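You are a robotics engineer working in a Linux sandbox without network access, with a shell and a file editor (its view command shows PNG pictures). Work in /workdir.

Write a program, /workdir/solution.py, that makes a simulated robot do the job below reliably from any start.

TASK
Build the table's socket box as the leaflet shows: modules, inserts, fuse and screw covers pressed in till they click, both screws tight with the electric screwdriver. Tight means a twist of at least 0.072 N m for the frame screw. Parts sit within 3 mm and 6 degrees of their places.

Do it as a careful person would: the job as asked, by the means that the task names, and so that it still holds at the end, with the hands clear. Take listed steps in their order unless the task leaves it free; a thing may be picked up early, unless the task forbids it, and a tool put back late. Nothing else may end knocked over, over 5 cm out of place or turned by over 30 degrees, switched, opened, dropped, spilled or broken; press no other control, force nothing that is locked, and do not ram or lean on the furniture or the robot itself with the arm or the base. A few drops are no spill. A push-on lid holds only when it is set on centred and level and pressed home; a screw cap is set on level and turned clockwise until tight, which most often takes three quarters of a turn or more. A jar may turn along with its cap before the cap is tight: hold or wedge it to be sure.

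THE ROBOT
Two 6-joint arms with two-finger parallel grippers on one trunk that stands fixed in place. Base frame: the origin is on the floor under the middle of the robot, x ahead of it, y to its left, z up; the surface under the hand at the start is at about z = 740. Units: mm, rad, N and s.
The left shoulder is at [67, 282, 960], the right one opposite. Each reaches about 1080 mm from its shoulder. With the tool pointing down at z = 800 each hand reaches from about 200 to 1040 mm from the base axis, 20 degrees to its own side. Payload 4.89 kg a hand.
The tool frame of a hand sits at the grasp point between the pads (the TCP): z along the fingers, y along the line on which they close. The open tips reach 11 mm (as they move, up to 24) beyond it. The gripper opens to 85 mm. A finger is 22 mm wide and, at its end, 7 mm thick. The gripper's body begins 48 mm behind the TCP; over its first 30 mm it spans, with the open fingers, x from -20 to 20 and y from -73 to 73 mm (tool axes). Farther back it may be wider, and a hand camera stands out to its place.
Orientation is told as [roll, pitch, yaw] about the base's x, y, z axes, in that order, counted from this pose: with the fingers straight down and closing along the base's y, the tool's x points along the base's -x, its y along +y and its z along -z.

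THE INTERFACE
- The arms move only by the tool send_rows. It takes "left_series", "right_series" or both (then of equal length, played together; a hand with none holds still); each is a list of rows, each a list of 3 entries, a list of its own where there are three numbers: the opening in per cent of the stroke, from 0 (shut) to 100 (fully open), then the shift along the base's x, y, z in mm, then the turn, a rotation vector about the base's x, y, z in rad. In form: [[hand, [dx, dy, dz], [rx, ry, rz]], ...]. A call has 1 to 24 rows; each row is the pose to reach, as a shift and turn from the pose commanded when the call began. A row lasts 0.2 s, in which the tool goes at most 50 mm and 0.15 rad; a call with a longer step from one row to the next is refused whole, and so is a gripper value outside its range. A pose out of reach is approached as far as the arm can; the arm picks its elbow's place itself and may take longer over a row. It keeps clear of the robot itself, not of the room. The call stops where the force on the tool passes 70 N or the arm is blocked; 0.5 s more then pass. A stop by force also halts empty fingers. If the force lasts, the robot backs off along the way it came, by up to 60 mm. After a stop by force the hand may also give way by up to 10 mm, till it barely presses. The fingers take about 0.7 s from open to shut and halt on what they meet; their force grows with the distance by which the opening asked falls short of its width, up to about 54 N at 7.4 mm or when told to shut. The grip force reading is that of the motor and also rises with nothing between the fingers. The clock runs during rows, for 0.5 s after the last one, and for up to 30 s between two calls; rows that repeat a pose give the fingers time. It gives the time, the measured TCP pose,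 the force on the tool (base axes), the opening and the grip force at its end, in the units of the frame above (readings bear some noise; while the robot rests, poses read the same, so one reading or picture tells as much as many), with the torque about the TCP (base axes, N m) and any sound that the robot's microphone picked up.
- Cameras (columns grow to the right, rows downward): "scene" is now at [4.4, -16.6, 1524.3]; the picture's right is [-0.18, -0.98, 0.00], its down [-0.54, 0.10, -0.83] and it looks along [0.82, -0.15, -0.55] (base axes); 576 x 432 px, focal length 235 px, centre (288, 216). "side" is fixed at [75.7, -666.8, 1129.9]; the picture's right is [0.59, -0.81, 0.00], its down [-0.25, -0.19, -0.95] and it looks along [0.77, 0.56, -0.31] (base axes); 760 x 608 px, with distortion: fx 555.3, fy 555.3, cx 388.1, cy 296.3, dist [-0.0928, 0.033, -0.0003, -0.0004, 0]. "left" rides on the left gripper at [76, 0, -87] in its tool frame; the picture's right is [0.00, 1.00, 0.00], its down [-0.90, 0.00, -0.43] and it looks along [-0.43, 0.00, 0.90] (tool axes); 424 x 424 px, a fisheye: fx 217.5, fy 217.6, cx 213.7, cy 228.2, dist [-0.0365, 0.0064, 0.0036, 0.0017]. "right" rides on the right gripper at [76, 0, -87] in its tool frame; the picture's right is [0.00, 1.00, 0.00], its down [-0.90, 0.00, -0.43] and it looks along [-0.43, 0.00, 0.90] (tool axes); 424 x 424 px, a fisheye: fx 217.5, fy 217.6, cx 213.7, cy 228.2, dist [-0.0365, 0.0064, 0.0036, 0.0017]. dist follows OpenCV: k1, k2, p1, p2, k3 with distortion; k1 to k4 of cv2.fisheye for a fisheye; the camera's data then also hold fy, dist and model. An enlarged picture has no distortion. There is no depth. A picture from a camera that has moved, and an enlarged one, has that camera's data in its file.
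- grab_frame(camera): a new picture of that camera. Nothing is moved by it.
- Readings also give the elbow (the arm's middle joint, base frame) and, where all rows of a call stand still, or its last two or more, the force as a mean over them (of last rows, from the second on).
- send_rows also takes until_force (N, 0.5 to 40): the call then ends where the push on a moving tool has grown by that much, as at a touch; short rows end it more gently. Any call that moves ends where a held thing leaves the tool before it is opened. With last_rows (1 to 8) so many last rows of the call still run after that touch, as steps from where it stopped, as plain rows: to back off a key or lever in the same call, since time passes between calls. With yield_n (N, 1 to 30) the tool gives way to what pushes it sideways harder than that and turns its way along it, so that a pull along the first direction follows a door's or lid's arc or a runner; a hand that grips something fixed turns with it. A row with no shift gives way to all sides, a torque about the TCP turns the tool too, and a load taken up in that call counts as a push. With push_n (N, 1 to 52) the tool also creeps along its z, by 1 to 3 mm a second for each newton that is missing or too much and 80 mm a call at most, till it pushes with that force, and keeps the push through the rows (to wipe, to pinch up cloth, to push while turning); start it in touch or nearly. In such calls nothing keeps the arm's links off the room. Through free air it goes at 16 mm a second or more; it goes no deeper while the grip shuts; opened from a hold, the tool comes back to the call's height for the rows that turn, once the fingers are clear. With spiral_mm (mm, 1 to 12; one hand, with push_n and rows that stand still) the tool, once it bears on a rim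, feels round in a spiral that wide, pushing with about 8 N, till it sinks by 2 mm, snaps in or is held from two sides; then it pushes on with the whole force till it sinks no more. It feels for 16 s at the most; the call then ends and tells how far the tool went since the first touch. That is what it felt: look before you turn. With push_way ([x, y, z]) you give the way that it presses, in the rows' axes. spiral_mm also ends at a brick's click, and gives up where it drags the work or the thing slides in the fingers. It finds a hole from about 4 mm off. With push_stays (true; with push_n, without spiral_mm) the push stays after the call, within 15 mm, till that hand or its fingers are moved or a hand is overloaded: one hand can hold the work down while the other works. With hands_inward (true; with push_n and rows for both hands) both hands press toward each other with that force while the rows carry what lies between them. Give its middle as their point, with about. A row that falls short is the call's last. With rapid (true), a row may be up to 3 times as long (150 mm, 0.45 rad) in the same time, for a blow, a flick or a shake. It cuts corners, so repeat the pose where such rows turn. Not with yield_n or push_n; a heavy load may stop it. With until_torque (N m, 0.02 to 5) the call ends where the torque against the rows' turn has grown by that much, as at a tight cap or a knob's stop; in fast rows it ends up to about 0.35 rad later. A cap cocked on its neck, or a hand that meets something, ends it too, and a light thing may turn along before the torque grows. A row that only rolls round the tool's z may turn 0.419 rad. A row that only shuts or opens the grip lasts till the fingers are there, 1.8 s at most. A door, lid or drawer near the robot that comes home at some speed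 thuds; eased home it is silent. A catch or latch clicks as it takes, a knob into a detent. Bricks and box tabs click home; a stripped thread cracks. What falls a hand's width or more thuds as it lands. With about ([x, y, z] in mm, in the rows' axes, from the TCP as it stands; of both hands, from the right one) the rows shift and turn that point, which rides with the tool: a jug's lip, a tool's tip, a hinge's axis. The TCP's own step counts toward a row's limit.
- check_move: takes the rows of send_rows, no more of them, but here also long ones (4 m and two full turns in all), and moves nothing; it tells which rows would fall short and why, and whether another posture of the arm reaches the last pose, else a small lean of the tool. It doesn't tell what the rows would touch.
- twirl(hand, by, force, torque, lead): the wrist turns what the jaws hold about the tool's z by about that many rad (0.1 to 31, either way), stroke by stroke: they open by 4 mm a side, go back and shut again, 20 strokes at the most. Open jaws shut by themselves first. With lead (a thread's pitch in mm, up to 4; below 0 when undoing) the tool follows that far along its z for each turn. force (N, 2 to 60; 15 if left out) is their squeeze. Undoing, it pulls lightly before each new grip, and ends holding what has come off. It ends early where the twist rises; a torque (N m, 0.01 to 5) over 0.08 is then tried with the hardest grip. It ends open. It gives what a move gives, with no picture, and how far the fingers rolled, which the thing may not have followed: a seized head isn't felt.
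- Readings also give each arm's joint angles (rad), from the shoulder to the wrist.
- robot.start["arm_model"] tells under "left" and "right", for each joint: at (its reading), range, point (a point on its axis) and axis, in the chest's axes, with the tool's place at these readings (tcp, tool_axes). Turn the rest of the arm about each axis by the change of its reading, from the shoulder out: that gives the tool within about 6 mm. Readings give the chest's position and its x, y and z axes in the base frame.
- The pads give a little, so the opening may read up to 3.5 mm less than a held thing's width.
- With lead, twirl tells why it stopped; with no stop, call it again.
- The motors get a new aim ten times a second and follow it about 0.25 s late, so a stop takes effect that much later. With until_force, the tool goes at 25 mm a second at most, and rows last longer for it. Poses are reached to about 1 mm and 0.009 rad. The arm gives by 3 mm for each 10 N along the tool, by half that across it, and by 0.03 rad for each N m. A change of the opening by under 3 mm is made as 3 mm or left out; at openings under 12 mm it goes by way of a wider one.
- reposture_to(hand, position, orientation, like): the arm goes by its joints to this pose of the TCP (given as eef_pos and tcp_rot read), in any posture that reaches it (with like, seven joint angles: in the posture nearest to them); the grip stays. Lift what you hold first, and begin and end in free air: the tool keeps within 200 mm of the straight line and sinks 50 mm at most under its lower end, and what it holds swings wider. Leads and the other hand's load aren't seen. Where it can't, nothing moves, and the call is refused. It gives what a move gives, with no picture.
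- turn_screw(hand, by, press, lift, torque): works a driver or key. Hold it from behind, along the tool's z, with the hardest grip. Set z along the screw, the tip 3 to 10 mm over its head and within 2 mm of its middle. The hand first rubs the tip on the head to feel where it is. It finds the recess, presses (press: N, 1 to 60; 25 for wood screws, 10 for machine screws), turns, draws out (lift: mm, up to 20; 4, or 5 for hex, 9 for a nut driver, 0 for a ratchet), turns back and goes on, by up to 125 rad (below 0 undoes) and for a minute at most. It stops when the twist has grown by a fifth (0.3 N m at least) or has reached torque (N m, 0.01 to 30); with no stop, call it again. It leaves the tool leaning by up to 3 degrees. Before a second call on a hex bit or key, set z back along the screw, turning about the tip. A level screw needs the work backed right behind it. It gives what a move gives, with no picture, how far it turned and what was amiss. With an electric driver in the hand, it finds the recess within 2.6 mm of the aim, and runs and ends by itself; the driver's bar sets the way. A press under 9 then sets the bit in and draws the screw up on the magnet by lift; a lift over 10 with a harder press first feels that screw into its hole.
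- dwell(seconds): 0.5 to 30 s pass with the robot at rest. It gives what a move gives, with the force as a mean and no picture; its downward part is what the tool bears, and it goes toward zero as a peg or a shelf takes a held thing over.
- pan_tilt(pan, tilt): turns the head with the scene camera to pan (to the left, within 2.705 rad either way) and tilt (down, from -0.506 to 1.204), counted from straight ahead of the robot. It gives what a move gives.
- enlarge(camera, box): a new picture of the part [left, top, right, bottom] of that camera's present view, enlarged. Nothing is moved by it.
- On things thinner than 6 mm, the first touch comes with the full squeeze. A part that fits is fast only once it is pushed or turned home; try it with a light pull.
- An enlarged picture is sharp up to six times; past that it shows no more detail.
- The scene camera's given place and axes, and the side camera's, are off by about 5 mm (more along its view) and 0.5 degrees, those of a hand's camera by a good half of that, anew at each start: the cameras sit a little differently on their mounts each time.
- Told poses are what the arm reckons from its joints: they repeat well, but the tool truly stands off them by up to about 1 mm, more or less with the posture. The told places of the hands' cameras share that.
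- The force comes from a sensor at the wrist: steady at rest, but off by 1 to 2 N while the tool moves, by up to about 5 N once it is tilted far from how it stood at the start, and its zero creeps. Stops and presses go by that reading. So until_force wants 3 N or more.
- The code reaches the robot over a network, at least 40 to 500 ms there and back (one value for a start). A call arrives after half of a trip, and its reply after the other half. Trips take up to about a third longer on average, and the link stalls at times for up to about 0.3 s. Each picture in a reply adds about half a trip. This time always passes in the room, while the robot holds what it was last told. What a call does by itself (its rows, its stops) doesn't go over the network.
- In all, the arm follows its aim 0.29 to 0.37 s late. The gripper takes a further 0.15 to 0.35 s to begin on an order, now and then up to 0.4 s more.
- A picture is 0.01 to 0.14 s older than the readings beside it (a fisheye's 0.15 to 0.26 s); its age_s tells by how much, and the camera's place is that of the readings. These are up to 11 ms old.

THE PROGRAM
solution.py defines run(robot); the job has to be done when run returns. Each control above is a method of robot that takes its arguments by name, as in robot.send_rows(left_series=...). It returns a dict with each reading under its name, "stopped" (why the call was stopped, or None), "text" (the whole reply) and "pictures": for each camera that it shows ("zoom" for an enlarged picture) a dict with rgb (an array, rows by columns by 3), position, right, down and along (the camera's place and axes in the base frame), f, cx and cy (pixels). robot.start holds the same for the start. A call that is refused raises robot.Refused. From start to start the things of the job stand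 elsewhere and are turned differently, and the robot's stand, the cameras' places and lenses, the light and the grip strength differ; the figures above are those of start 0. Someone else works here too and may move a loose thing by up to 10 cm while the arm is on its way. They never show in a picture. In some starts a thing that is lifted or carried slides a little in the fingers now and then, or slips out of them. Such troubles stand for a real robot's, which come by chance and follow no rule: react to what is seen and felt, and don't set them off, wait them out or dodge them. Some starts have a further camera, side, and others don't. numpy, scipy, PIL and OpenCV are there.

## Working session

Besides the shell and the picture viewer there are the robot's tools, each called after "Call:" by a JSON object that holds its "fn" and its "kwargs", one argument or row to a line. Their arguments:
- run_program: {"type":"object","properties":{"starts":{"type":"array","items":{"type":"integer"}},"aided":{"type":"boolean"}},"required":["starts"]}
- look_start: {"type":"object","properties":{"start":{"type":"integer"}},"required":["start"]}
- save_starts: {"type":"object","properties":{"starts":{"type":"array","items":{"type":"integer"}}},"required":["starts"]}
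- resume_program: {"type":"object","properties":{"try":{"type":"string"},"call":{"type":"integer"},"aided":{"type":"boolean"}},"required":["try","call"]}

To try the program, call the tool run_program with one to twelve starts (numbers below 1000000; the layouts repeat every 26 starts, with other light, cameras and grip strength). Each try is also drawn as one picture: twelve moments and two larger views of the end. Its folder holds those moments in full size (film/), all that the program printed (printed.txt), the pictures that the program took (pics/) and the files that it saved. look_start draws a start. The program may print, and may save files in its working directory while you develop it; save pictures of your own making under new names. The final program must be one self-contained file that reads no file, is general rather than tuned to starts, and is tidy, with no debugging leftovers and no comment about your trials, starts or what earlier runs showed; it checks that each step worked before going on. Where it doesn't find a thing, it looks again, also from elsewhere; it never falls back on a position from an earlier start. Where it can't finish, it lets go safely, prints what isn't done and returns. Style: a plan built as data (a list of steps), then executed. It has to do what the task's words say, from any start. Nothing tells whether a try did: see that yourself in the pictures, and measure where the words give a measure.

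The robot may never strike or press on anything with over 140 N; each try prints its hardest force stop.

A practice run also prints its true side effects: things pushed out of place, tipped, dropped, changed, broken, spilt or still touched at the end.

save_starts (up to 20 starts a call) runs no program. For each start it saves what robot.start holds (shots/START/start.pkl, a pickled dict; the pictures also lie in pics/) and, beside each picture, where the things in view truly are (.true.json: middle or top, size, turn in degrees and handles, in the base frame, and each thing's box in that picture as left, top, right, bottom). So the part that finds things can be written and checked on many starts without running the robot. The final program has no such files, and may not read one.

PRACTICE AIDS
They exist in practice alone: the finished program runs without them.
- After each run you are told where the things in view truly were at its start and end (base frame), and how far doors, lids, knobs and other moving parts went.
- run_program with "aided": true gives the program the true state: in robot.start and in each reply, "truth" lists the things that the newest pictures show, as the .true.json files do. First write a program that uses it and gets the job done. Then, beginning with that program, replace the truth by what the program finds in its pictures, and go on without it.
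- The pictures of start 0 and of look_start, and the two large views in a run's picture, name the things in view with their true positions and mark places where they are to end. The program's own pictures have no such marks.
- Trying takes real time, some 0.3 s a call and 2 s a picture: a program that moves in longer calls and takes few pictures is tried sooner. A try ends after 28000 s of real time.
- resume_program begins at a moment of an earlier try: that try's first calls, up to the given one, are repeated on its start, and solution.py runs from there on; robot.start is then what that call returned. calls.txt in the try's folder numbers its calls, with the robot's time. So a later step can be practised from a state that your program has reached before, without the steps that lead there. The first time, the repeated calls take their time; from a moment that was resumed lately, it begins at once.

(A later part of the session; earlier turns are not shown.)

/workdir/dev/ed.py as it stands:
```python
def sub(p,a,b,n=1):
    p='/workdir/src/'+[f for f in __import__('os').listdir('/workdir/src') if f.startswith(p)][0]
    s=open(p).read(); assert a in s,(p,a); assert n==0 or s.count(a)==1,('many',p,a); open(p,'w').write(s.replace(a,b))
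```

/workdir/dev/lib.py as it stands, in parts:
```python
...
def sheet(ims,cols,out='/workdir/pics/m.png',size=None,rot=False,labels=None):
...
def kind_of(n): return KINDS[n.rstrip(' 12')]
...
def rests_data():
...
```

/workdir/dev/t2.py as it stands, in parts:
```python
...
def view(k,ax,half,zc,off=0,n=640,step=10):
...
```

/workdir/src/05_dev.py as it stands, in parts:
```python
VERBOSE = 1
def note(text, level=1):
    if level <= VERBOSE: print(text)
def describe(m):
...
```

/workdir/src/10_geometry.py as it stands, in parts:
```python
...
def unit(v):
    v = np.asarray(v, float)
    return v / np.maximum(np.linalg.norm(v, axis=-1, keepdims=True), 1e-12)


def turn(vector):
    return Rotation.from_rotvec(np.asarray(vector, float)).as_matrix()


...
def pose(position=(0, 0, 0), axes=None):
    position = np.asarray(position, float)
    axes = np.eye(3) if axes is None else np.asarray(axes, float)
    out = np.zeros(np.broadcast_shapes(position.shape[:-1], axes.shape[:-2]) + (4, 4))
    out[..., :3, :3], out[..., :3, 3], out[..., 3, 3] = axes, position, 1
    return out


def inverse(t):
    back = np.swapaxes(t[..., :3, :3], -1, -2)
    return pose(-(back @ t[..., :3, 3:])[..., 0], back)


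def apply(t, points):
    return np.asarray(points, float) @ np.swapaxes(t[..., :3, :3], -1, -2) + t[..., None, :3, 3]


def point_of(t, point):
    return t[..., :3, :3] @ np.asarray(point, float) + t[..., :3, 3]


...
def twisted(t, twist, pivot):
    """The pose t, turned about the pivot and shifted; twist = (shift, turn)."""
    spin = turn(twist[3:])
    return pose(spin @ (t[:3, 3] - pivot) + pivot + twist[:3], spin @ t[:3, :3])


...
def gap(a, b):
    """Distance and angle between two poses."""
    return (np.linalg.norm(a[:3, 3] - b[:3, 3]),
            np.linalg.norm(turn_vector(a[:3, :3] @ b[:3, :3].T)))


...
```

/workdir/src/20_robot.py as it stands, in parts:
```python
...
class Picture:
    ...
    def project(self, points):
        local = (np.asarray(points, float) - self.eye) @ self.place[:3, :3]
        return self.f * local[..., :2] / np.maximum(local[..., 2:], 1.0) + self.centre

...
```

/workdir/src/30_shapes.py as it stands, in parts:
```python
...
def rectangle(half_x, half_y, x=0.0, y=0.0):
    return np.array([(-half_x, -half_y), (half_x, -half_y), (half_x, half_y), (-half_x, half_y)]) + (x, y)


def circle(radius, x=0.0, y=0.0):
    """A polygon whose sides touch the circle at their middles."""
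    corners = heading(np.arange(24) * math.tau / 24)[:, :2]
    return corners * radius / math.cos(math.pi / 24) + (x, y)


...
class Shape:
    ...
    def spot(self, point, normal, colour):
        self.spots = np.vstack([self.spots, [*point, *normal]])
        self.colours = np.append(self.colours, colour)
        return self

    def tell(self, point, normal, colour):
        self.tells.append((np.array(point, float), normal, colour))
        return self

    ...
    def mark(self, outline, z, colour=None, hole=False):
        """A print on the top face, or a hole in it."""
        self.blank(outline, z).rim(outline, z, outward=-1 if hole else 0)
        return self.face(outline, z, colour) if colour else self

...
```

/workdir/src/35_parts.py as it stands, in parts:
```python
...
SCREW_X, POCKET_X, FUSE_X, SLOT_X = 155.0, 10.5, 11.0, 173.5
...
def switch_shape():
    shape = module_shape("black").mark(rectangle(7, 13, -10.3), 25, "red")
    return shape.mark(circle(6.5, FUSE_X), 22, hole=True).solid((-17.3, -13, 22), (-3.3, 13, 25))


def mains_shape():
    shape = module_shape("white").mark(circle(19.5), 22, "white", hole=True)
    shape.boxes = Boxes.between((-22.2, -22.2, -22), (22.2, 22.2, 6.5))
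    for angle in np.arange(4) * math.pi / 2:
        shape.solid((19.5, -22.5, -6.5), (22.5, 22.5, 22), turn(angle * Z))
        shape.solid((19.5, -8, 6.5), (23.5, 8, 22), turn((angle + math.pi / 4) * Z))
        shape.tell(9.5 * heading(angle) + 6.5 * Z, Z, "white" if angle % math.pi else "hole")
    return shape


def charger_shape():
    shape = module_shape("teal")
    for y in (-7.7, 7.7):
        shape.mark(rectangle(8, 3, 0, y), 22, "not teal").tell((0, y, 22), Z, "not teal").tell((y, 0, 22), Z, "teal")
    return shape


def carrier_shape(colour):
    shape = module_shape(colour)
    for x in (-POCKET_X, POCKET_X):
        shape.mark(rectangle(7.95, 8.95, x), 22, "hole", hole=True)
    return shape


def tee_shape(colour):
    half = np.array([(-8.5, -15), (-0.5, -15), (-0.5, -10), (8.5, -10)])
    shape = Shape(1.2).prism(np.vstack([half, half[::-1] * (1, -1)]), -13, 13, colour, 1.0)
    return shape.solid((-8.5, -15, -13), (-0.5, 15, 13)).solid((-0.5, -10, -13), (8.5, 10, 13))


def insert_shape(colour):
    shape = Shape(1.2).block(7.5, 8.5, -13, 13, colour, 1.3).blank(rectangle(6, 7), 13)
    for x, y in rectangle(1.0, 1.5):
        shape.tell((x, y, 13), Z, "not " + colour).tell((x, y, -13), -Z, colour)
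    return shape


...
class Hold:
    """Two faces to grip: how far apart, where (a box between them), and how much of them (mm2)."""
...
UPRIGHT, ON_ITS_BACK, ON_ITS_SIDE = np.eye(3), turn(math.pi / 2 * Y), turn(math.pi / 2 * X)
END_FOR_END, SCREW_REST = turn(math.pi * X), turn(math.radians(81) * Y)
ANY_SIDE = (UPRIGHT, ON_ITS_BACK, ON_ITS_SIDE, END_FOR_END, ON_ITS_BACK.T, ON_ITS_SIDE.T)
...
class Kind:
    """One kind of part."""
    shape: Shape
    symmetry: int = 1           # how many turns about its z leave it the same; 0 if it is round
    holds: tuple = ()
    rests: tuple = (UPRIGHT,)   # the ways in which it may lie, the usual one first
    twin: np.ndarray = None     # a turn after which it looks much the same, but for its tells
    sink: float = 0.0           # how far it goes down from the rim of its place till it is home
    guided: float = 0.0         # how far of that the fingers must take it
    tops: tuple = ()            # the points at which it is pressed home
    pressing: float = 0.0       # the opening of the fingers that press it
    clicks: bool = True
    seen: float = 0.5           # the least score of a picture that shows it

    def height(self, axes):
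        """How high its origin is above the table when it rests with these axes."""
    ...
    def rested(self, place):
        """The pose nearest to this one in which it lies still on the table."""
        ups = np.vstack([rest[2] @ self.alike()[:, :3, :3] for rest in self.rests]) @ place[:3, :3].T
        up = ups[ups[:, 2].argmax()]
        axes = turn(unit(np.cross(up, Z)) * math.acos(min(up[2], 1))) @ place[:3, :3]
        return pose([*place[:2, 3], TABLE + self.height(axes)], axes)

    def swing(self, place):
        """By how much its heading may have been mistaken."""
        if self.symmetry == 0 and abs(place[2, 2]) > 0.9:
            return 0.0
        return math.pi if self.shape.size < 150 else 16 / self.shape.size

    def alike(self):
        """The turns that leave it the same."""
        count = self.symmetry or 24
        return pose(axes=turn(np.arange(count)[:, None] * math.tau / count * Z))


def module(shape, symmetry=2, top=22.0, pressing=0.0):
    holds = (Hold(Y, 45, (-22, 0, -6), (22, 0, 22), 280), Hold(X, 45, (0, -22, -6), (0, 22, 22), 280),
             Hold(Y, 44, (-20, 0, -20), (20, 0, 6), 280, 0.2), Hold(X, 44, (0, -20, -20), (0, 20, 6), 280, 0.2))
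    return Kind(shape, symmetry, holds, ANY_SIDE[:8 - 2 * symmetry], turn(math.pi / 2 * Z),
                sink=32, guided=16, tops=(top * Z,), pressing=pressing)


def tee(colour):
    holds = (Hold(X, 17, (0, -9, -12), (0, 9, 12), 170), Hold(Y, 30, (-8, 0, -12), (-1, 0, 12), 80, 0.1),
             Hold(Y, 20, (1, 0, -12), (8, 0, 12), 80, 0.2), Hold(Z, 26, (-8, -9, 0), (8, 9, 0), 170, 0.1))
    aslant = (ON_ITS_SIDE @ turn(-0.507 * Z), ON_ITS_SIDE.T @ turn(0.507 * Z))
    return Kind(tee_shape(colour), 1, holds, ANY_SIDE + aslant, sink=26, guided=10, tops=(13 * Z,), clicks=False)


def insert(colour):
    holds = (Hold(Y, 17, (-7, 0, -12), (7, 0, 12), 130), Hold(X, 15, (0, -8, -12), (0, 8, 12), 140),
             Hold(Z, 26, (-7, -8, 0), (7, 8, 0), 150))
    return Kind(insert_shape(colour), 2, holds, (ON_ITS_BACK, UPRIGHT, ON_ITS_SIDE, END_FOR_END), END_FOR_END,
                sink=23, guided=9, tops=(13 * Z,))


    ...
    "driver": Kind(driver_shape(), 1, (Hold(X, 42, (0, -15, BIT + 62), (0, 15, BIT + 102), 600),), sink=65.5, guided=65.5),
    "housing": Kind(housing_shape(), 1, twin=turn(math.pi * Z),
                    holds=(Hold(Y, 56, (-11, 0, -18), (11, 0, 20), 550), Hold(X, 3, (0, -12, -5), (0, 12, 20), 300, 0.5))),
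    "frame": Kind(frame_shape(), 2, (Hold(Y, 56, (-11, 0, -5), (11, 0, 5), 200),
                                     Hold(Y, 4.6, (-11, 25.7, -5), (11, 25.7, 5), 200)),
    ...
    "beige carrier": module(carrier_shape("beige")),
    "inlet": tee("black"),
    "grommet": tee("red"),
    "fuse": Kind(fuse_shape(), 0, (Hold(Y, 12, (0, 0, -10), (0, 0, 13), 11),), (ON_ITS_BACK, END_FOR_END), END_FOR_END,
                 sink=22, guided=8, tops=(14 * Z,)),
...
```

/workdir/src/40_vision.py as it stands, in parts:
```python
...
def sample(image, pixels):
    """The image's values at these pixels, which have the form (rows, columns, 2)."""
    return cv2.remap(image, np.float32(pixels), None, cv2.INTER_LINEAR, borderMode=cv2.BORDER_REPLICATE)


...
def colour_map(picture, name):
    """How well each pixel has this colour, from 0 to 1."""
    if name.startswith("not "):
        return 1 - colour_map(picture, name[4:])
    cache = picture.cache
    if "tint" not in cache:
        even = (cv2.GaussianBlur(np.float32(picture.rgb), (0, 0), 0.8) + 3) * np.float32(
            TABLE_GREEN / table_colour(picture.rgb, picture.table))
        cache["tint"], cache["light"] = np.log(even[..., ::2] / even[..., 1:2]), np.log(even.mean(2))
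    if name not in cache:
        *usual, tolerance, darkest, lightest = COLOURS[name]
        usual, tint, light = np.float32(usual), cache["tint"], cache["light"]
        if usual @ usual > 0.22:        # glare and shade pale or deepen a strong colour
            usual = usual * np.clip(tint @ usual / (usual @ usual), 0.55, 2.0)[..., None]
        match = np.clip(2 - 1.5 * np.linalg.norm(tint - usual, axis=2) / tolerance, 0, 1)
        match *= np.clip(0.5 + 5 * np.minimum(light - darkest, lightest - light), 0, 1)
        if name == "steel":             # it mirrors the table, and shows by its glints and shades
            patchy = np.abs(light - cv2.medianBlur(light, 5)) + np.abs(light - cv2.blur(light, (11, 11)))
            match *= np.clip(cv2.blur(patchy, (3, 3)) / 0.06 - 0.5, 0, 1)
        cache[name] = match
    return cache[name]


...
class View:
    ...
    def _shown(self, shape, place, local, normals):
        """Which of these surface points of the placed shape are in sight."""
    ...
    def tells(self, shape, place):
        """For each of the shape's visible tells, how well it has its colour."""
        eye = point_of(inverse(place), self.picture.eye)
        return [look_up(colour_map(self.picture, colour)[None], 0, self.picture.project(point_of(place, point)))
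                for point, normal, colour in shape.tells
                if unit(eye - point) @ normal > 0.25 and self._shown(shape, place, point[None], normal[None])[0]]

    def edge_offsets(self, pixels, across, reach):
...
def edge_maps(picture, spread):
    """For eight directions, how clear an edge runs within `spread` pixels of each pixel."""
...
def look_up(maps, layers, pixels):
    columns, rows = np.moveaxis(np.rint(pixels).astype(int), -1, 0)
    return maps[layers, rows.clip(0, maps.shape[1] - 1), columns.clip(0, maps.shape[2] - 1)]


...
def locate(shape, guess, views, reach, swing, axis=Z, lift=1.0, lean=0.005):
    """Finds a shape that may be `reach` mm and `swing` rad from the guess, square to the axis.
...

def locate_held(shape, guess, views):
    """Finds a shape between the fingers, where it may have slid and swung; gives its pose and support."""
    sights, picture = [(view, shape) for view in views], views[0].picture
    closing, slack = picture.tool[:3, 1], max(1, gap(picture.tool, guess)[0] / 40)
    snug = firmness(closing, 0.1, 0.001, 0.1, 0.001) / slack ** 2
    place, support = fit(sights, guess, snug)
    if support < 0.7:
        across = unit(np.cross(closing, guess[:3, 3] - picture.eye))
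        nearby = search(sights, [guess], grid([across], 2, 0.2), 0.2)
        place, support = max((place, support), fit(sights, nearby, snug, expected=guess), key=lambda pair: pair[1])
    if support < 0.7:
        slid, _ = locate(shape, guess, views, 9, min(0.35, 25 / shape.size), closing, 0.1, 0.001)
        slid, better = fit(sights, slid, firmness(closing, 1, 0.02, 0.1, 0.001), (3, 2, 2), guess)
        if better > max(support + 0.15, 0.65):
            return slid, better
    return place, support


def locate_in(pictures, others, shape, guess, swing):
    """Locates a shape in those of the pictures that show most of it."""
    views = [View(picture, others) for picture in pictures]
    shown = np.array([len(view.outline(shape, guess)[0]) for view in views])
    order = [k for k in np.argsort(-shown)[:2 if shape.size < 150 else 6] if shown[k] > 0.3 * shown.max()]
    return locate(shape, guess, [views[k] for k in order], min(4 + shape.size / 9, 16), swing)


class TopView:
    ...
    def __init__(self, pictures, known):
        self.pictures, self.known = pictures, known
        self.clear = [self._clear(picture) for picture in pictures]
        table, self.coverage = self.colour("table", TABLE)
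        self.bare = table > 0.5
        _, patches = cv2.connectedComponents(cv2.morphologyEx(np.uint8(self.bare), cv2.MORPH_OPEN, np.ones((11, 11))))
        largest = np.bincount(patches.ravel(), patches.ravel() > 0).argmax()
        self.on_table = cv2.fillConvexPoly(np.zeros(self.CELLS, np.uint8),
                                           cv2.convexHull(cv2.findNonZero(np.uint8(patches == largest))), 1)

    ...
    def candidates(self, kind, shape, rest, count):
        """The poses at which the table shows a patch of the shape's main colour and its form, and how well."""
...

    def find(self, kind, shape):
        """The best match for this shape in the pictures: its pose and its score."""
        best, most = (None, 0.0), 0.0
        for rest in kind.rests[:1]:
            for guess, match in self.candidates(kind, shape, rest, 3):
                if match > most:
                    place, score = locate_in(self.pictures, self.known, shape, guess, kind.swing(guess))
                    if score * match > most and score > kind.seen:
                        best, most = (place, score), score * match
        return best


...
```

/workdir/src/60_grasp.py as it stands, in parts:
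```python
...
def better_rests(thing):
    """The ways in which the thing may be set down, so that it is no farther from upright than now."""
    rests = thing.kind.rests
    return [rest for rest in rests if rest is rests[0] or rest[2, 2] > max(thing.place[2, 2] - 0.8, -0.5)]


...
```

View /workdir/pics/m.png

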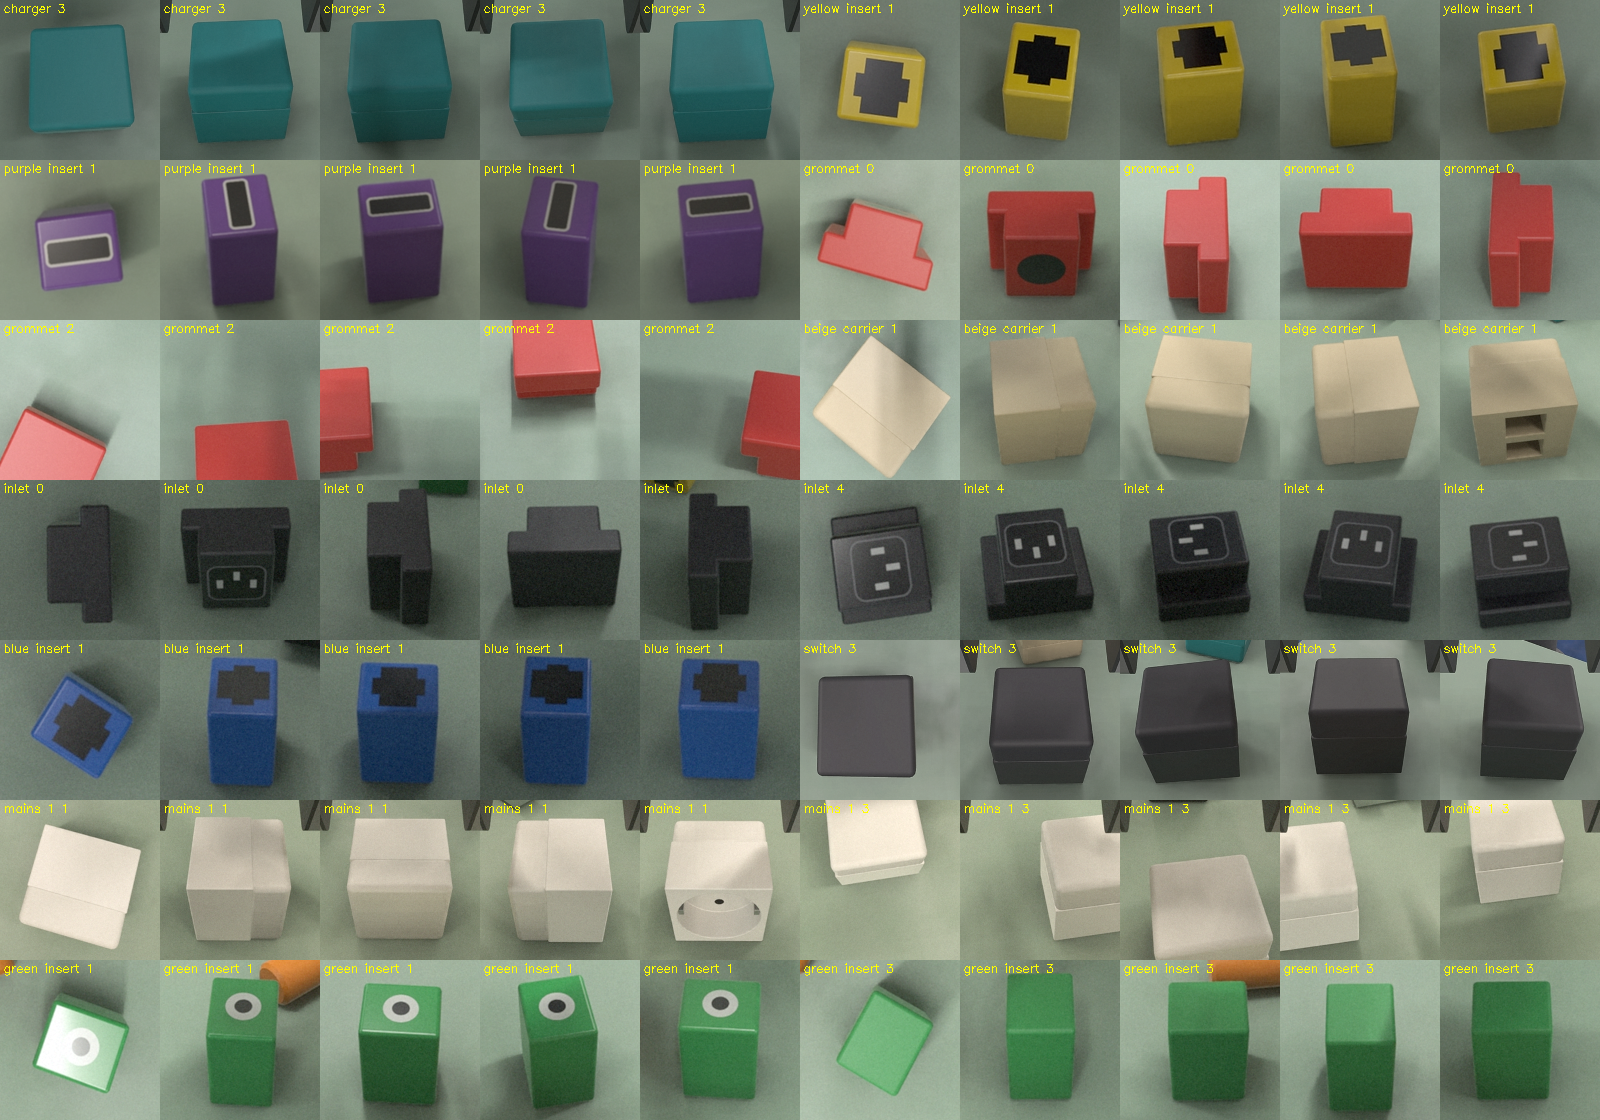

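```bash
cd /workdir && cat > /tmp/t.py <<'EOF'
exec(open('/workdir/dev/lib.py').read())
D=rests_data(); ims=[]
for name,k,place,vs,tr in D:
    if (name,k) in [('inlet',0),('inlet',4),('grommet',0)]:
        for v in vs[:2] if k else vs[1:2]:
            P,s=locate(kind_of(name).shape,place,[v],3,0.05)
            yy,zz=np.meshgrid(np.arange(-15,15,0.1),np.arange(15,-15,-0.1))
            im=sample(v.picture.rgb,v.picture.project(apply(P,np.dstack([8.5+0*yy,yy,zz]).reshape(-1,3))).reshape(300,300,2)); im=(255*(im/255.)**0.6).astype('u1')
            im[::50]=(255,255,0); im[:,::50]=(255,255,0); ims.append(im)
sheet(ims,4)
EOF
python3 /tmp/t.py; grep -v '^      ' runs/046_start4/trace.txt | grep -A12 'blue insert' | tail -n 22 | cut -c1-150; grep -B3 'force on the tool changed' runs/046_start4/trace.txt | grep -B3 "'until_force': 9" | cut -c1-140
```

```text
  #14 held 0.82 [-0.3 -0.1 -0.1] 1.7 true-est [-0.2 -0.6 -0.6] tilt 0/2
  set down True 1.0
plan time 0.1
quick blue insert 0.81 true-est [1.  0.1 0.5] tilt 0/0
blue insert: l w15 60>-30 c1.6
  #15 confirm blue insert 0.75 [ 2.1  0.9 -0.5]
  take: touched 0.0 floor 4.0 force [4. 0. 2.]
  take: width 14.3 force [3. 1. 0.] seat [0.3 0.4 0.1]
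  #16 held 0.79 [0.1 0.1 0.1] 0.0 true-est [-1.  -0.3  0.8] tilt 89/90
  set down True -0.7
plan time 0.1
quick blue insert 0.80 true-est [-0.3 -0.   0.6] tilt 90/90
blue insert: r w15 60>-30 c1.8
  #17 confirm blue insert 0.79 [-1.2  0.7 -1.5]
  take: touched 4.6 floor 1.3 force [ 2. -1.  4.]
  #18 inspect cover 1 0.98 [ 0.  -0.5  0.2] 
plan time 3.8
quick cover 1 0.94 
shove cover 1 right [14. 14.  0.] cost -2.99
quick cover 1 0.94 
plan time 3.3
quick cover 1 0.95 
      r n3 d[ -2.2  20.5 -25. ] at [ 689.2 -181.2  776. ] err [-0.54  0.22  0.15] [ 3. -4.  1.] F[ 0.  0. -0.] w30.1 {'until_force': 9}  
--
      r n2 d[0.  0.  0.1] at [ 689.3 -181.3  776.1] err [-0.4   0.08  0.13] [ 3. -4.  1.] F[ 0.  0. -0.] w30.1   
      r n18 d[  0.   0. -20.] at [ 689.4 -181.   765.6] err [-0.23  0.37  9.61] [-3. -5. -3.] F[-0.  0. -1.] w30.1 {'until_force': 4.0} stop
--
      l n3 d[  1.4  -3.9 -47.2] at [ 689.7 -206.2  784.1] err [0.16 0.14 0.11] [-4.  0. -3.] F[4. 1. 1.] w34.1 {'until_force': 9}  
--
      l n20 d[  0.    0.  -28.5] at [ 691.6 -205.1  761.3] err [ 0.21 -0.16  6.17] [ 1. -2. -1.] F[4. 0. 2.] w34.1 {'until_force': 4} stoppe
      l n12 d[-0.2  0.2 -6.2] at [ 691.6 -205.2  761.3] err [ 0.21 -0.26  6.17] [ 1. -2. -1.] F[4. 1. 2.] w34.1 {'until_force': 4} stopped i
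--
      l n3 d[  1.1   0.9 -19.9] at [ 711.9 -184.8  778.6] err [-0.55  0.31  0.08] [-3. -3.  2.] F[-0.  1. -0.] w25.7 {'until_force': 9}  
--
      r n9 d[ -0.    0.  -11.7] at [ 723.7 -217.7  761. ] err [-0.23 -0.08  5.51] [ 2.  2. -0.] F[ 1. -1.  2.] w34.4 {'until_force': 4} stop
      r n11 d[ 0.2  0.1 -5.5] at [ 723.7 -217.7  761. ] err [-0.23 -0.08  5.51] [ 2.  2. -2.] F[ 1. -1.  2.] w34.4 {'until_force': 4} stoppe
--
      r n3 d[ -1.5   1.9 -21.9] at [ 707.5 -195.6  778.5] err [0.04 0.08 0.27] [-2.  0.  2.] F[ 0.  0. -0.] w25.7 {'until_force': 9}  
--
      r n2 d[ 0.3 -0.1  0.5] at [ 707.6 -195.6  778.6] err [-0.14  0.16 -0.2 ] [-2.  1.  2.] F[ 0.  0. -1.] w25.7   
      r n18 d[  0.   0. -20.] at [ 707.7 -195.6  767.9] err [-0.02  0.14  9.13] [0. 0. 2.] F[0. 0. 1.] w25.7 {'until_force': 4.0} stopped in
--
      r n3 d[  2.3   2.2 -43.2] at [ 726.9 -203.9  788.3] err [-0.1  -0.29 -0.55] [ 1. -3.  1.] F[ 1. -1.  1.] w33.5 {'until_force': 9}  
--
      r n20 d[  0.    0.  -28.3] at [ 726.9 -203.6  765.6] err [ 0.06 -0.    5.86] [-2. -2. -3.] F[ 0. -1.  3.] w33.5 {'until_force': 4} sto
      r n11 d[-0.1  0.  -5.9] at [ 726.9 -203.6  765.6] err [ 0.06 -0.    5.86] [-2. -2. -3.] F[ 0. -1.  2.] w33.5 {'until_force': 4} stoppe
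--
      r n3 d[ -0.   -0.4 -12. ] at [ 726.4 -217.9  776. ] err [ 0.05 -0.02 -0.39] [-1. -1. -3.] F[ 2. -1.  2.] w25.7 {'until_force': 9}  
--
      r n9 d[ -0.    0.  -11.9] at [ 710.6 -183.9  761. ] err [ 0.4  -0.03  5.69] [-4. -0.  1.] F[0. 1. 2.] w33.5 {'until_force': 4} stopped
      r n11 d[-0.4  0.  -5.7] at [ 710.4 -183.9  761. ] err [ 0.2  -0.03  5.69] [-3. -1.  3.] F[1. 1. 2.] w33.5 {'until_force': 4} stopped i
--
      r n2 d[-0.3 -0.1 -9.4] at [ 692.9 -193.6  778.1] err [ 0.17 -0.22 -0.13] [ 0.  0. -1.] F[ 1. -0.  0.] w25.7 {'until_force': 9}  
--
      r n2 d[ 0.2 -0.1  0.9] at [ 692.9 -193.5  779. ] err [-0.05  0.06 -0.07] [ 1.  2. -1.] F[1. 0. 0.] w25.7   
      r n18 d[  0.   0. -20.] at [ 693.3 -193.4  768.4] err [0.36 0.15 9.34] [ 1.  2. -1.] F[1. 0. 1.] w25.7 {'until_force': 4.0} stopped in
--
      r n3 d[ -0.1  -0.2 -42.5] at [ 712.1 -207.6  787.4] err [ 0.22 -0.11 -0.11] [ 0. -6.  4.] F[ 1. -1.  2.] w33.5 {'until_force': 9}  
--
      r n20 d[  0.    0.  -28.5] at [ 711.9 -207.1  764.3] err [-0.05 -0.3   6.05] [ 0. -1. -0.] F[ 1. -1.  3.] w33.5 {'until_force': 4} sto
      r n12 d[ 0.1  0.3 -6.1] at [ 711.9 -207.1  764.3] err [-0.05 -0.3   6.05] [ 0. -1. -0.] F[ 1. -1.  3.] w33.5 {'until_force': 4} stoppe
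--
      r n4 d[  2.5  -0.1 -42.5] at [ 721.7 -495.6  787.2] err [ 0.05 -0.29 -0.32] [-5.  4.  3.] F[1. 0. 0.] w24.8 {'until_force': 9}  
--
      r n19 d[  0.    0.  -26.7] at [ 719.8 -495.6  765.9] err [-0.09  0.2   5.55] [ 1.  0. -4.] F[ 1. -0.  0.] w24.8 {'until_force': 4} sto
      r n11 d[ 0.1 -0.2 -5.6] at [ 719.7 -495.6  765.9] err [-0.19  0.2   5.55] [ 1.  0. -4.] F[ 1. -0.  1.] w24.8 {'until_force': 4} stoppe
--
      r n3 d[ -1.1  11.2 -24.9] at [ 696.5 -236.   775.8] err [ 0.17 -0.16 -0.12] [-1. -2.  1.] F[ 2. -2.  1.] w17.1 {'until_force': 9}  
--
      l n3 d[ 0.  0. 10.] at [ 668.  -226.6  775.2] err [ 0.01  0.17 -0.64] [-0.  2.  1.] F[4. 1. 0.] w14.3   
      l n20 d[37.6 33.2 12. ] at [ 705.9 -194.   788.1] err [ 0.32 -0.51  0.42] [ 4.  4. -1.] F[ 2.  1. -0.] w14.3   
      l n1 d[ 2.1  2.  -0.1] at [ 708.4 -191.8  788. ] err [ 0.66 -0.22  0.32] [ 5.  3. -2.] F[ 1.  0. -1.] w14.3   
      l n2 d[ 0.9  0.9 -6.5] at [ 709.  -191.5  787.4] err [ 0.23 -0.82  6.17] [-3. -9. -6.] F[1. 0. 1.] w14.3 {'until_force': 9} stopped in
--
      l n2 d[-4.5  0.2 -9.9] at [ 692.7 -190.4  781.1] err [-0.12  0.23 -0.13] [-2. -2. -1.] F[1. 1. 0.] w14.3 {'until_force': 9}  
--
      l n2 d[-0.  -0.2  0.2] at [ 692.7 -190.4  781.1] err [-0.07  0.35 -0.28] [-1. -2. -1.] F[2. 0. 0.] w14.3   
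      l n18 d[  0.   0. -20.] at [ 692.8 -190.8  770.7] err [ 0.04 -0.11  9.37] [-2.  0.  0.] F[2. 0. 1.] w14.3 {'until_force': 4.0} stopped
--
      r n3 d[  0.7   0.5 -46.7] at [ 715.7 -215.2  783.9] err [ 0.06 -0.59  0.13] [ 1. -4.  1.] F[ 2. -2.  2.] w24.5 {'until_force': 9}  
--
--
      r n20 d[ 37.  -21.8  44.4] at [ 676.3 -287.9  830.1] err [-0.2  -0.19  0.1 ] [-0.  5. -3.] F[1. 0. 0.] w0.0   
      r n14 d[ 27.5 -16.1  -0. ] at [ 703.7 -303.3  829.7] err [-0.22  0.59 -0.3 ] [ 4. -0. -1.] F[ 1. -0.  0.] w0.0   
      r n3 d[  0.4  -0.3 -48.8] at [ 704. -304.  781.] err [-0.28  0.1  -0.2 ] [3. 0. 3.] F[ 2. -0.  1.] w0.0 {'until_force': 9}  
```

View /workdir/pics/m.png

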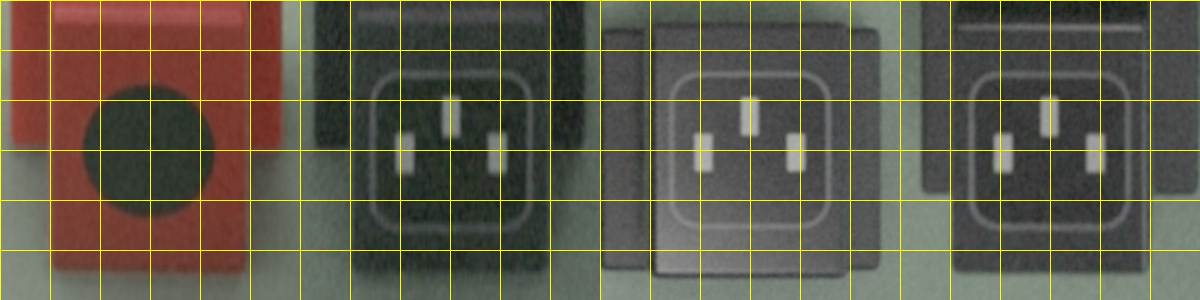

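```bash
cd /workdir && cat > /tmp/e.py <<'EOF'
exec(open('/workdir/dev/ed.py').read())
sub('40','''    cache = picture.cache
    if "tint" not in cache:''','''    if name == "edge":
        return np.minimum(1.6 * edge_maps(picture, 8).max(0), 1)
    cache = picture.cache
    if "tint" not in cache:''')
sub('40','''        """For each of the shape's visible tells, how well it has its colour."""
        eye = point_of(inverse(place), self.picture.eye)
        return [look_up(colour_map(self.picture, colour)[None], 0, self.picture.project(point_of(place, point)))
                for point, normal, colour in shape.tells
                if unit(eye - point) @ normal > 0.25 and self._shown(shape, place, point[None], normal[None])[0]]
''','''        """How much the shape's visible tells speak for this place of it, or against it."""
        eye = point_of(inverse(place), self.picture.eye)
        return sum(look_up(colour_map(self.picture, colour)[None], 0, self.picture.project(point_of(place, point))) - 0.5
                   for point, normal, colour in shape.tells
                   if unit(eye - point) @ normal > 0.25 and self._shown(shape, place, point[None], normal[None])[0])
''')
sub('40','''def locate_held(''','''def recognise(kind, shape, guesses, views, reach):
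    """Tells which way round a thing lies, near one of the guesses.

    Gives its pose, its score, and by how much that way leads the next best.
    """
    def apart(a, b):
        return min(gap(twin, b)[1] for twin in a @ kind.alike())

    ways = []
    for guess in guesses:
        found, _ = locate(shape, guess, views, reach, kind.swing(guess))
        for quarter in range(4):
            place = twisted(found, quarter * math.pi / 2 * np.eye(6)[5], point_of(found, shape.middle))
            if all(apart(place, other) > 0.3 for _, _, other in ways):
                place, _ = locate(shape, place, views, 2, 0.02)
                fits = [(view, *locate(shape, place, [view], 1.5, 0.01)) for view in views]
                score = np.mean([score for _, _, score in fits if score] or 0)
                weight = 20 * score + sum(view.tells(kind.shape, seen) for view, seen, _ in fits)
                ways.append((weight - 0.3 * apart(place, guesses[0]), score, place))
    ways.sort(key=lambda way: -way[0])
    if DEBUG: print([(round(w, 1), round(s, 2), round(math.degrees(apart(p, DEBUG[0])))) for w, s, p in ways[:4]])
    weight, score, place = ways[0]
    twins = place @ kind.alike()[:None if kind.symmetry else 1]
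    return min(twins, key=lambda twin: gap(twin, guesses[0])[1]), score, weight - (ways + [(0,)])[1][0]


def locate_held(''')
sub('05','VERBOSE = 1\n','VERBOSE = 1\nDEBUG = []\n')
sub('40','''    def find(self, kind, shape):
        """The best match for this shape in the pictures: its pose and its score."""
        best, most = (None, 0.0), 0.0
        for rest in kind.rests[:1]:
            for guess, match in self.candidates(kind, shape, rest, 3):
                if match > most:
                    place, score = locate_in(self.pictures, self.known, shape, guess, kind.swing(guess))
                    if score * match > most and score > kind.seen:
                        best, most = (place, score), score * match
        return best''','''    def find(self, kind, shape, rests):
        """The best match for this shape in the pictures: its pose and its score."""
        best, most = (None, 0.0), 0.0
        for found, match in self.candidates(kind, shape, kind.rests[0], 3):
            for guess in kind.laid(found, rests) if match > most else ():
                place, score = locate_in(self.pictures, self.known, shape, guess, kind.swing(guess))
                if score * match > most and score > kind.seen:
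                    best, most = (place, score), score * match
        return best''')
sub('35','''    def swing(self, place):''','''    def laid(self, place, rests):
        """Poses in which it lies on the table at this spot, in these ways; the first is nearest to the one given."""
        place, middle = self.rested(place), point_of(place, self.shape.middle)
        others = [self.rested(pose(middle - rest @ self.shape.middle, rest)) for rest in rests
                  if (self.alike()[:, :3, :3] @ rest[2] @ place[2, :3]).max() < 0.98]
        return [place, *others]

    def swing(self, place):''')
sub('35','''    twin: np.ndarray = None     # a turn after which it looks much the same, but for its tells
''','')
sub('35','ANY_SIDE[:8 - 2 * symmetry], turn(math.pi / 2 * Z),\n                sink=32','ANY_SIDE[:8 - 2 * symmetry], sink=32')
sub('35','ON_ITS_SIDE, END_FOR_END), END_FOR_END,\n                sink=23','ON_ITS_SIDE, END_FOR_END), sink=23')
sub('35','(ON_ITS_BACK, END_FOR_END), END_FOR_END,','(ON_ITS_BACK, END_FOR_END),')
sub('35','''1, twin=turn(math.pi * Z),
                    holds=(Hold(Y, 56''','''1,
                    (Hold(Y, 56''')
sub('35','''    aslant = (ON_ITS_SIDE @ turn(-0.507 * Z), ON_ITS_SIDE.T @ turn(0.507 * Z))
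    return Kind(tee_shape(colour), 1, holds, ANY_SIDE + aslant, sink=26''','''    rests = (UPRIGHT, ON_ITS_BACK.T, END_FOR_END, ON_ITS_BACK, ON_ITS_SIDE, ON_ITS_SIDE.T,
             ON_ITS_SIDE @ turn(-0.507 * Z), ON_ITS_SIDE.T @ turn(0.507 * Z))
    return Kind(shape, 1, holds, rests, sink=26''')
sub('35','def tee(colour):','def tee(shape):')
sub('35','tee("black")','tee(inlet_shape())')
sub('35','tee("red")','tee(tee_shape("red").blank_side())')
sub('35','.blank_side()','')
sub('35','''def insert_shape(colour):''','''def inlet_shape():
    shape = tee_shape("black")
    for z in (2.4, 3.4, 4.4):
        shape.tell((8.5, 0, z), X, "edge").tell((8.5, 0, -z), X, "not edge")
    return shape


def insert_shape(colour):''')
sub('35','''    for x, y in rectangle(1.0, 1.5):
        shape.tell((x, y, 13), Z, "not " + colour).tell((x, y, -13), -Z, colour)''','''    for x, y in rectangle(1.0, 1.5):
        shape.tell((x, y, 13), Z, "not " + colour).tell((x, y, -13), -Z, colour).spot((5.5 * x, 4.2 * y, 13), Z, colour)''')
sub('35','''    return shape.mark(circle(6.5, FUSE_X)''','''    for x, y in rectangle(4, 9, -10.3):
        shape.tell((x, y, 25), Z, "red")
    return shape.mark(circle(6.5, FUSE_X)''')
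sub('35','''Z, "white" if angle % math.pi else "hole")
''','''Z, "white" if angle % math.pi else "hole")
    for x, y in circle(19.5)[1::3]:
        shape.tell((x, y, 22), Z, "edge")
''')
sub('35','''.tell((0, y, 22), Z, "not teal").tell((y, 0, 22), Z, "teal")
''','''.tell((y, 0, 22), Z, "teal")
        for x in (-4, 0, 4):
            shape.tell((x, y, 22), Z, "not teal")
''')
sub('35','''22, "hole", hole=True)
    return shape


def tee''','''22, "hole", hole=True)
        for point in ((x, 8.95, 22), (x, -8.95, 22), (1.757 * x, 4, 22), (1.757 * x, -4, 22)):
            shape.tell(point, Z, "edge")
    return shape


def tee''')
sub('60','''    rests = thing.kind.rests
''','''    rests = thing.kind.rests[:3]
''')
sub('35','the ways in which it may lie, the usual one first','the ways in which it may lie: first the usual one, then the steadiest')
EOF
python3 /tmp/e.py; cat > dev/t29.py <<'EOF'
exec(open('/workdir/dev/lib.py').read())
rng=np.random.default_rng(1)
for name,k,place,vs,tr in rests_data()[int(sys.argv[1])::2]:
    kind=kind_of(name); DEBUG[:]=[place]; t=time.time()
    guess=pose(place[:3,3]+rng.uniform(-6,6,3),turn(rng.uniform(0,6)*Z)@kind.rests[0])
    print(name,k,end=' ')
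    p,s,lead=recognise(kind,kind.shape,kind.laid(guess,kind.rests),vs,24)
    print('      ',(p-place)[:3,3].round(1),f'{time.time()-t:.0f}s') if np.linalg.norm((p-place)[:3,3])>3 or time.time()-t>30 else None
EOF
(python3 dev/t29.py 0 > /tmp/a.txt & python3 dev/t29.py 1 > /tmp/b.txt; wait); cat /tmp/a.txt /tmp/b.txt | sed 's/np.float[0-9]*//g; s/[()]//g'
```

```text
charger 0 [38.0, 0.93, 0, 14.2, 0.76, 180, 14.2, 0.76, 180, 13.7, 0.81, 120]
charger 2 [21.9, 0.92, 0, 15.3, 0.89, 90, 14.7, 0.78, 90, 14.7, 0.78, 120]
yellow insert 0 [22.3, 0.93, 1, 18.9, 0.77, 90, 13.5, 0.9, 180, 12.6, 0.55, 120]
yellow insert 2 [21.5, 0.9, 0, 18.4, 0.74, 90, 13.1, 0.48, 120, 12.7, 0.87, 180]
grey carrier 0 [36.2, 0.83, 1, 11.9, 0.64, 179, 11.9, 0.64, 179, 11.7, 0.55, 90]
grey carrier 2 [18.8, 0.77, 0, 15.5, 0.75, 90, 13.5, 0.72, 120, 13.4, 0.72, 90]
purple insert 0 [18.7, 0.62, 120, 18.7, 0.56, 90, 18.2, 0.82, 1, 17.4, 0.8, 90]
       [-0.7 -0.8  4.7] 7s
purple insert 2 [20.5, 0.86, 0, 16.6, 0.74, 90, 12.2, 0.83, 180, 12.1, 0.72, 180]
cover 2 0 [18.4, 0.92, 6, 17.4, 0.92, 180, 9.6, 0.51, 90, 9.6, 0.5, 90]
grommet 1 [17.7, 0.92, 180, 17.7, 0.92, 0, 12.2, 0.64, 105, 11.6, 0.6, 180]
grommet 4 [17.3, 0.89, 90, 17.3, 0.89, 180, 14.2, 0.73, 121, 13.7, 0.73, 119]
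       [6.2 2.3 5.6] 16s
grommet 7 [14.7, 0.76, 119, 14.2, 0.76, 180, 11.8, 0.61, 180, 11.7, 0.63, 61]
       [-15.8   0.9  -5.5] 14s
beige carrier 1 [19.6, 0.8, 0, 14.4, 0.77, 90, 13.3, 0.71, 89, 13.3, 0.71, 119]
       [-0.8  0.  -1.1] 136s
beige carrier 3 [15.2, 0.81, 90, 15.2, 0.81, 0, 11.7, 0.66, 90, 11.6, 0.64, 120]
inlet 1 [14.1, 0.73, 1, 13.9, 0.73, 180, 11.1, 0.58, 102, 10.8, 0.54, 180]
inlet 4 [21.4, 0.72, 0, 11.9, 0.62, 180, 10.7, 0.54, 177, 10.5, 0.56, 180]
blue insert 0 [16.7, 0.8, 1, 14.2, 0.79, 180, 13.5, 0.68, 90, 12.7, 0.56, 117]
cover 1 0 [18.4, 0.92, 2, 17.4, 0.92, 180, 10.1, 0.53, 90, 10.0, 0.52, 90]
switch 1 [17.4, 0.83, 0, 14.8, 0.78, 120, 14.7, 0.78, 180, 14.7, 0.78, 90]
switch 4 [17.9, 0.86, 0, 15.4, 0.82, 180, 15.4, 0.82, 119, 15.1, 0.8, 90]
switch 3 [14.7, 0.78, 179, 14.7, 0.78, 91, 14.6, 0.78, 89, 14.6, 0.78, 1]
       [-3.4  4.8 -0.8] 19s
mains 1 0 [39.7, 0.88, 0, 22.5, 0.88, 90, 15.7, 0.83, 180, 15.7, 0.83, 180]
mains 1 2 [18.0, 0.82, 0, 16.8, 0.82, 90, 14.8, 0.79, 90, 14.3, 0.76, 120]
fuse 0 [20.4, 0.86, 0, 11.0, 0.77, 180, 7.9, 0.32, 90, 3.4, 0.18, 90]
green insert 1 [25.9, 0.82, 1, 21.9, 0.62, 89, 13.1, 0.49, 90, 12.8, 0.46, 119]
green insert 3 [27.7, 0.91, 0, 23.4, 0.7, 89, 12.3, 0.6, 90, 11.2, 0.54, 119]bash:  7237 Killed                     python3 dev/t29.py 1 > /tmp/b.txt
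```

```bash
cd /workdir && cat > /tmp/e.py <<'EOF'
exec(open('/workdir/dev/ed.py').read())
sub('40','''        """How much the shape's visible tells speak for this place of it, or against it."""
        eye = point_of(inverse(place), self.picture.eye)
        return sum(look_up(colour_map(self.picture, colour)[None], 0, self.picture.project(point_of(place, point))) - 0.5
                   for point, normal, colour in shape.tells
                   if unit(eye - point) @ normal > 0.25 and self._shown(shape, place, point[None], normal[None])[0])
''','''        """For each of the shape's visible tells, how well it has its colour."""
        eye = point_of(inverse(place), self.picture.eye)
        return [look_up(colour_map(self.picture, colour)[None], 0, self.picture.project(point_of(place, point)))
                for point, normal, colour in shape.tells
                if unit(eye - point) @ normal > 0.25 and self._shown(shape, place, point[None], normal[None])[0]]
''')
sub('40','''                weight = 20 * score + sum(view.tells(kind.shape, seen) for view, seen, _ in fits)
                ways.append((weight - 0.3 * apart(place, guesses[0]), score, place))''','''                tells = [match - 0.5 for view, seen, _ in fits for match in view.tells(kind.shape, seen)]
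                weight = 20 * score + 7 * sum(tells) / (len(tells) + 2) - 0.2 * apart(place, guesses[0])
                ways.append((weight, score, place))''')
sub('40','''    if name == "edge":
        return np.minimum(1.6 * edge_maps(picture, 8).max(0), 1)
    cache = picture.cache
''','''    cache = picture.cache
    if name == "edge" and name not in cache:
        cache[name] = np.minimum(1.6 * edge_maps(picture, 8).max(0), 1)
''')
sub('40','''        self.bare = table > 0.5''','''        self.bare = table > 0.5''')
EOF
python3 /tmp/e.py; sed -i 's/^    print(name,k,end=. .)/    print(name,k,end=" ",flush=True)/; $a\    for v in vs: v.picture.cache.clear()' dev/t29.py
(python3 dev/t29.py 0 > /tmp/a.txt & python3 dev/t29.py 1 > /tmp/b.txt; wait); cat /tmp/a.txt /tmp/b.txt | sed 's/np.float[0-9]*//g; s/[()]//g' | cut -d, -f1-6 | paste - - | column -t -s $'\t'
```

```text
bash: column: command not found
```

```bash
cat /tmp/a.txt /tmp/b.txt | sed 's/np.float[0-9]*//g; s/[()]//g' | cut -d, -f1-6 | paste - - 
```

```text
charger 0 [21.5, 0.93, 0, 14.5, 0.76, 180	charger 2 [20.8, 0.92, 0, 16.0, 0.89, 90
yellow insert 0 [21.2, 0.93, 1, 17.9, 0.77, 90	yellow insert 2 [20.5, 0.9, 0, 17.3, 0.74, 90
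grey carrier 0 [19.7, 0.83, 1, 12.2, 0.64, 179	grey carrier 2 [17.8, 0.77, 0, 15.4, 0.75, 90
purple insert 0 [18.6, 0.82, 1, 17.9, 0.8, 90	purple insert 2 [19.5, 0.86, 0, 16.1, 0.74, 90
cover 2 0 [18.4, 0.92, 6, 17.7, 0.92, 180	grommet 1 [18.0, 0.92, 180, 17.9, 0.92, 0
grommet 4 [17.4, 0.89, 180, 17.4, 0.89, 90	       [6.2 2.3 5.6] 16s
grommet 7 [14.9, 0.76, 119, 14.5, 0.76, 180	       [-15.8   0.9  -5.5] 15s
beige carrier 1 [18.5, 0.8, 0, 14.7, 0.77, 90	beige carrier 3 [15.5, 0.81, 90, 15.5, 0.81, 0
inlet 1 [14.3, 0.73, 1, 14.1, 0.73, 180	inlet 4 [15.5, 0.72, 0, 12.4, 0.72, 180
blue insert 0 [16.5, 0.8, 1, 14.7, 0.79, 180	cover 1 0 [18.4, 0.92, 2, 17.7, 0.92, 180
switch 1 [17.9, 0.83, 0, 15.1, 0.78, 120	switch 4 [18.3, 0.86, 0, 15.7, 0.82, 180
switch 3 [15.1, 0.78, 179, 15.0, 0.78, 91	       [-3.4  4.8 -0.8] 18s
mains 1 0 [20.1, 0.88, 0, 18.1, 0.88, 90	mains 1 2 [17.4, 0.82, 0, 16.7, 0.82, 90
fuse 0 [19.5, 0.86, 0, 12.3, 0.77, 180	green insert 1 [19.2, 0.82, 1, 15.3, 0.62, 89
green insert 3 [21.0, 0.91, 0, 16.8, 0.7, 89	charger 1 [20.5, 0.9, 0, 14.8, 0.77, 120
charger 3 [17.9, 0.92, 90, 17.8, 0.92, 0	yellow insert 1 [20.9, 0.9, 0, 15.7, 0.64, 90
yellow insert 3 [21.3, 0.93, 0, 15.9, 0.65, 90	grey carrier 1 [17.5, 0.75, 0, 13.6, 0.71, 90
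grey carrier 3 [15.2, 0.79, 0, 15.2, 0.79, 90	purple insert 1 [19.1, 0.82, 1, 15.0, 0.68, 86
purple insert 3 [20.0, 0.86, 2, 14.8, 0.6, 89	grommet 0 [18.1, 0.93, 1, 18.0, 0.93, 179
grommet 2 [18.2, 0.92, 90, 17.9, 0.92, 180	       [-1.8 23.4 -7.6] 14s
grommet 6 [18.1, 0.92, 180, 17.8, 0.92, 61	       [-3.9  1.7 -5.5] 16s
beige carrier 0 [20.3, 0.86, 0, 12.9, 0.67, 180	beige carrier 2 [18.1, 0.79, 0, 15.8, 0.77, 90
inlet 0 [18.1, 0.88, 1, 16.3, 0.88, 180	inlet 2 [14.2, 0.7, 0, 13.0, 0.68, 90
inlet 5 [13.4, 0.68, 0, 13.4, 0.68, 90	blue insert 1 [17.2, 0.72, 0, 13.5, 0.53, 90
switch 0 [21.1, 0.9, 1, 13.2, 0.69, 180	switch 2 [17.5, 0.83, 0, 15.5, 0.82, 90
switch 5 [17.8, 0.84, 0, 15.3, 0.79, 180	screw 1 0 [12.6, 0.65, 0, 9.8, 0.5, 162
mains 1 1 [17.7, 0.83, 0, 17.1, 0.83, 90	mains 1 3 [18.0, 0.93, 5, 18.0, 0.93, 85
       [26.1 -3.7 -0.8] 13s	green insert 0 [20.8, 0.91, 0, 17.3, 0.75, 90
green insert 2 [19.8, 0.87, 0, 16.5, 0.73, 90	       [-2.3 -1.5 -1.4] 7s
```

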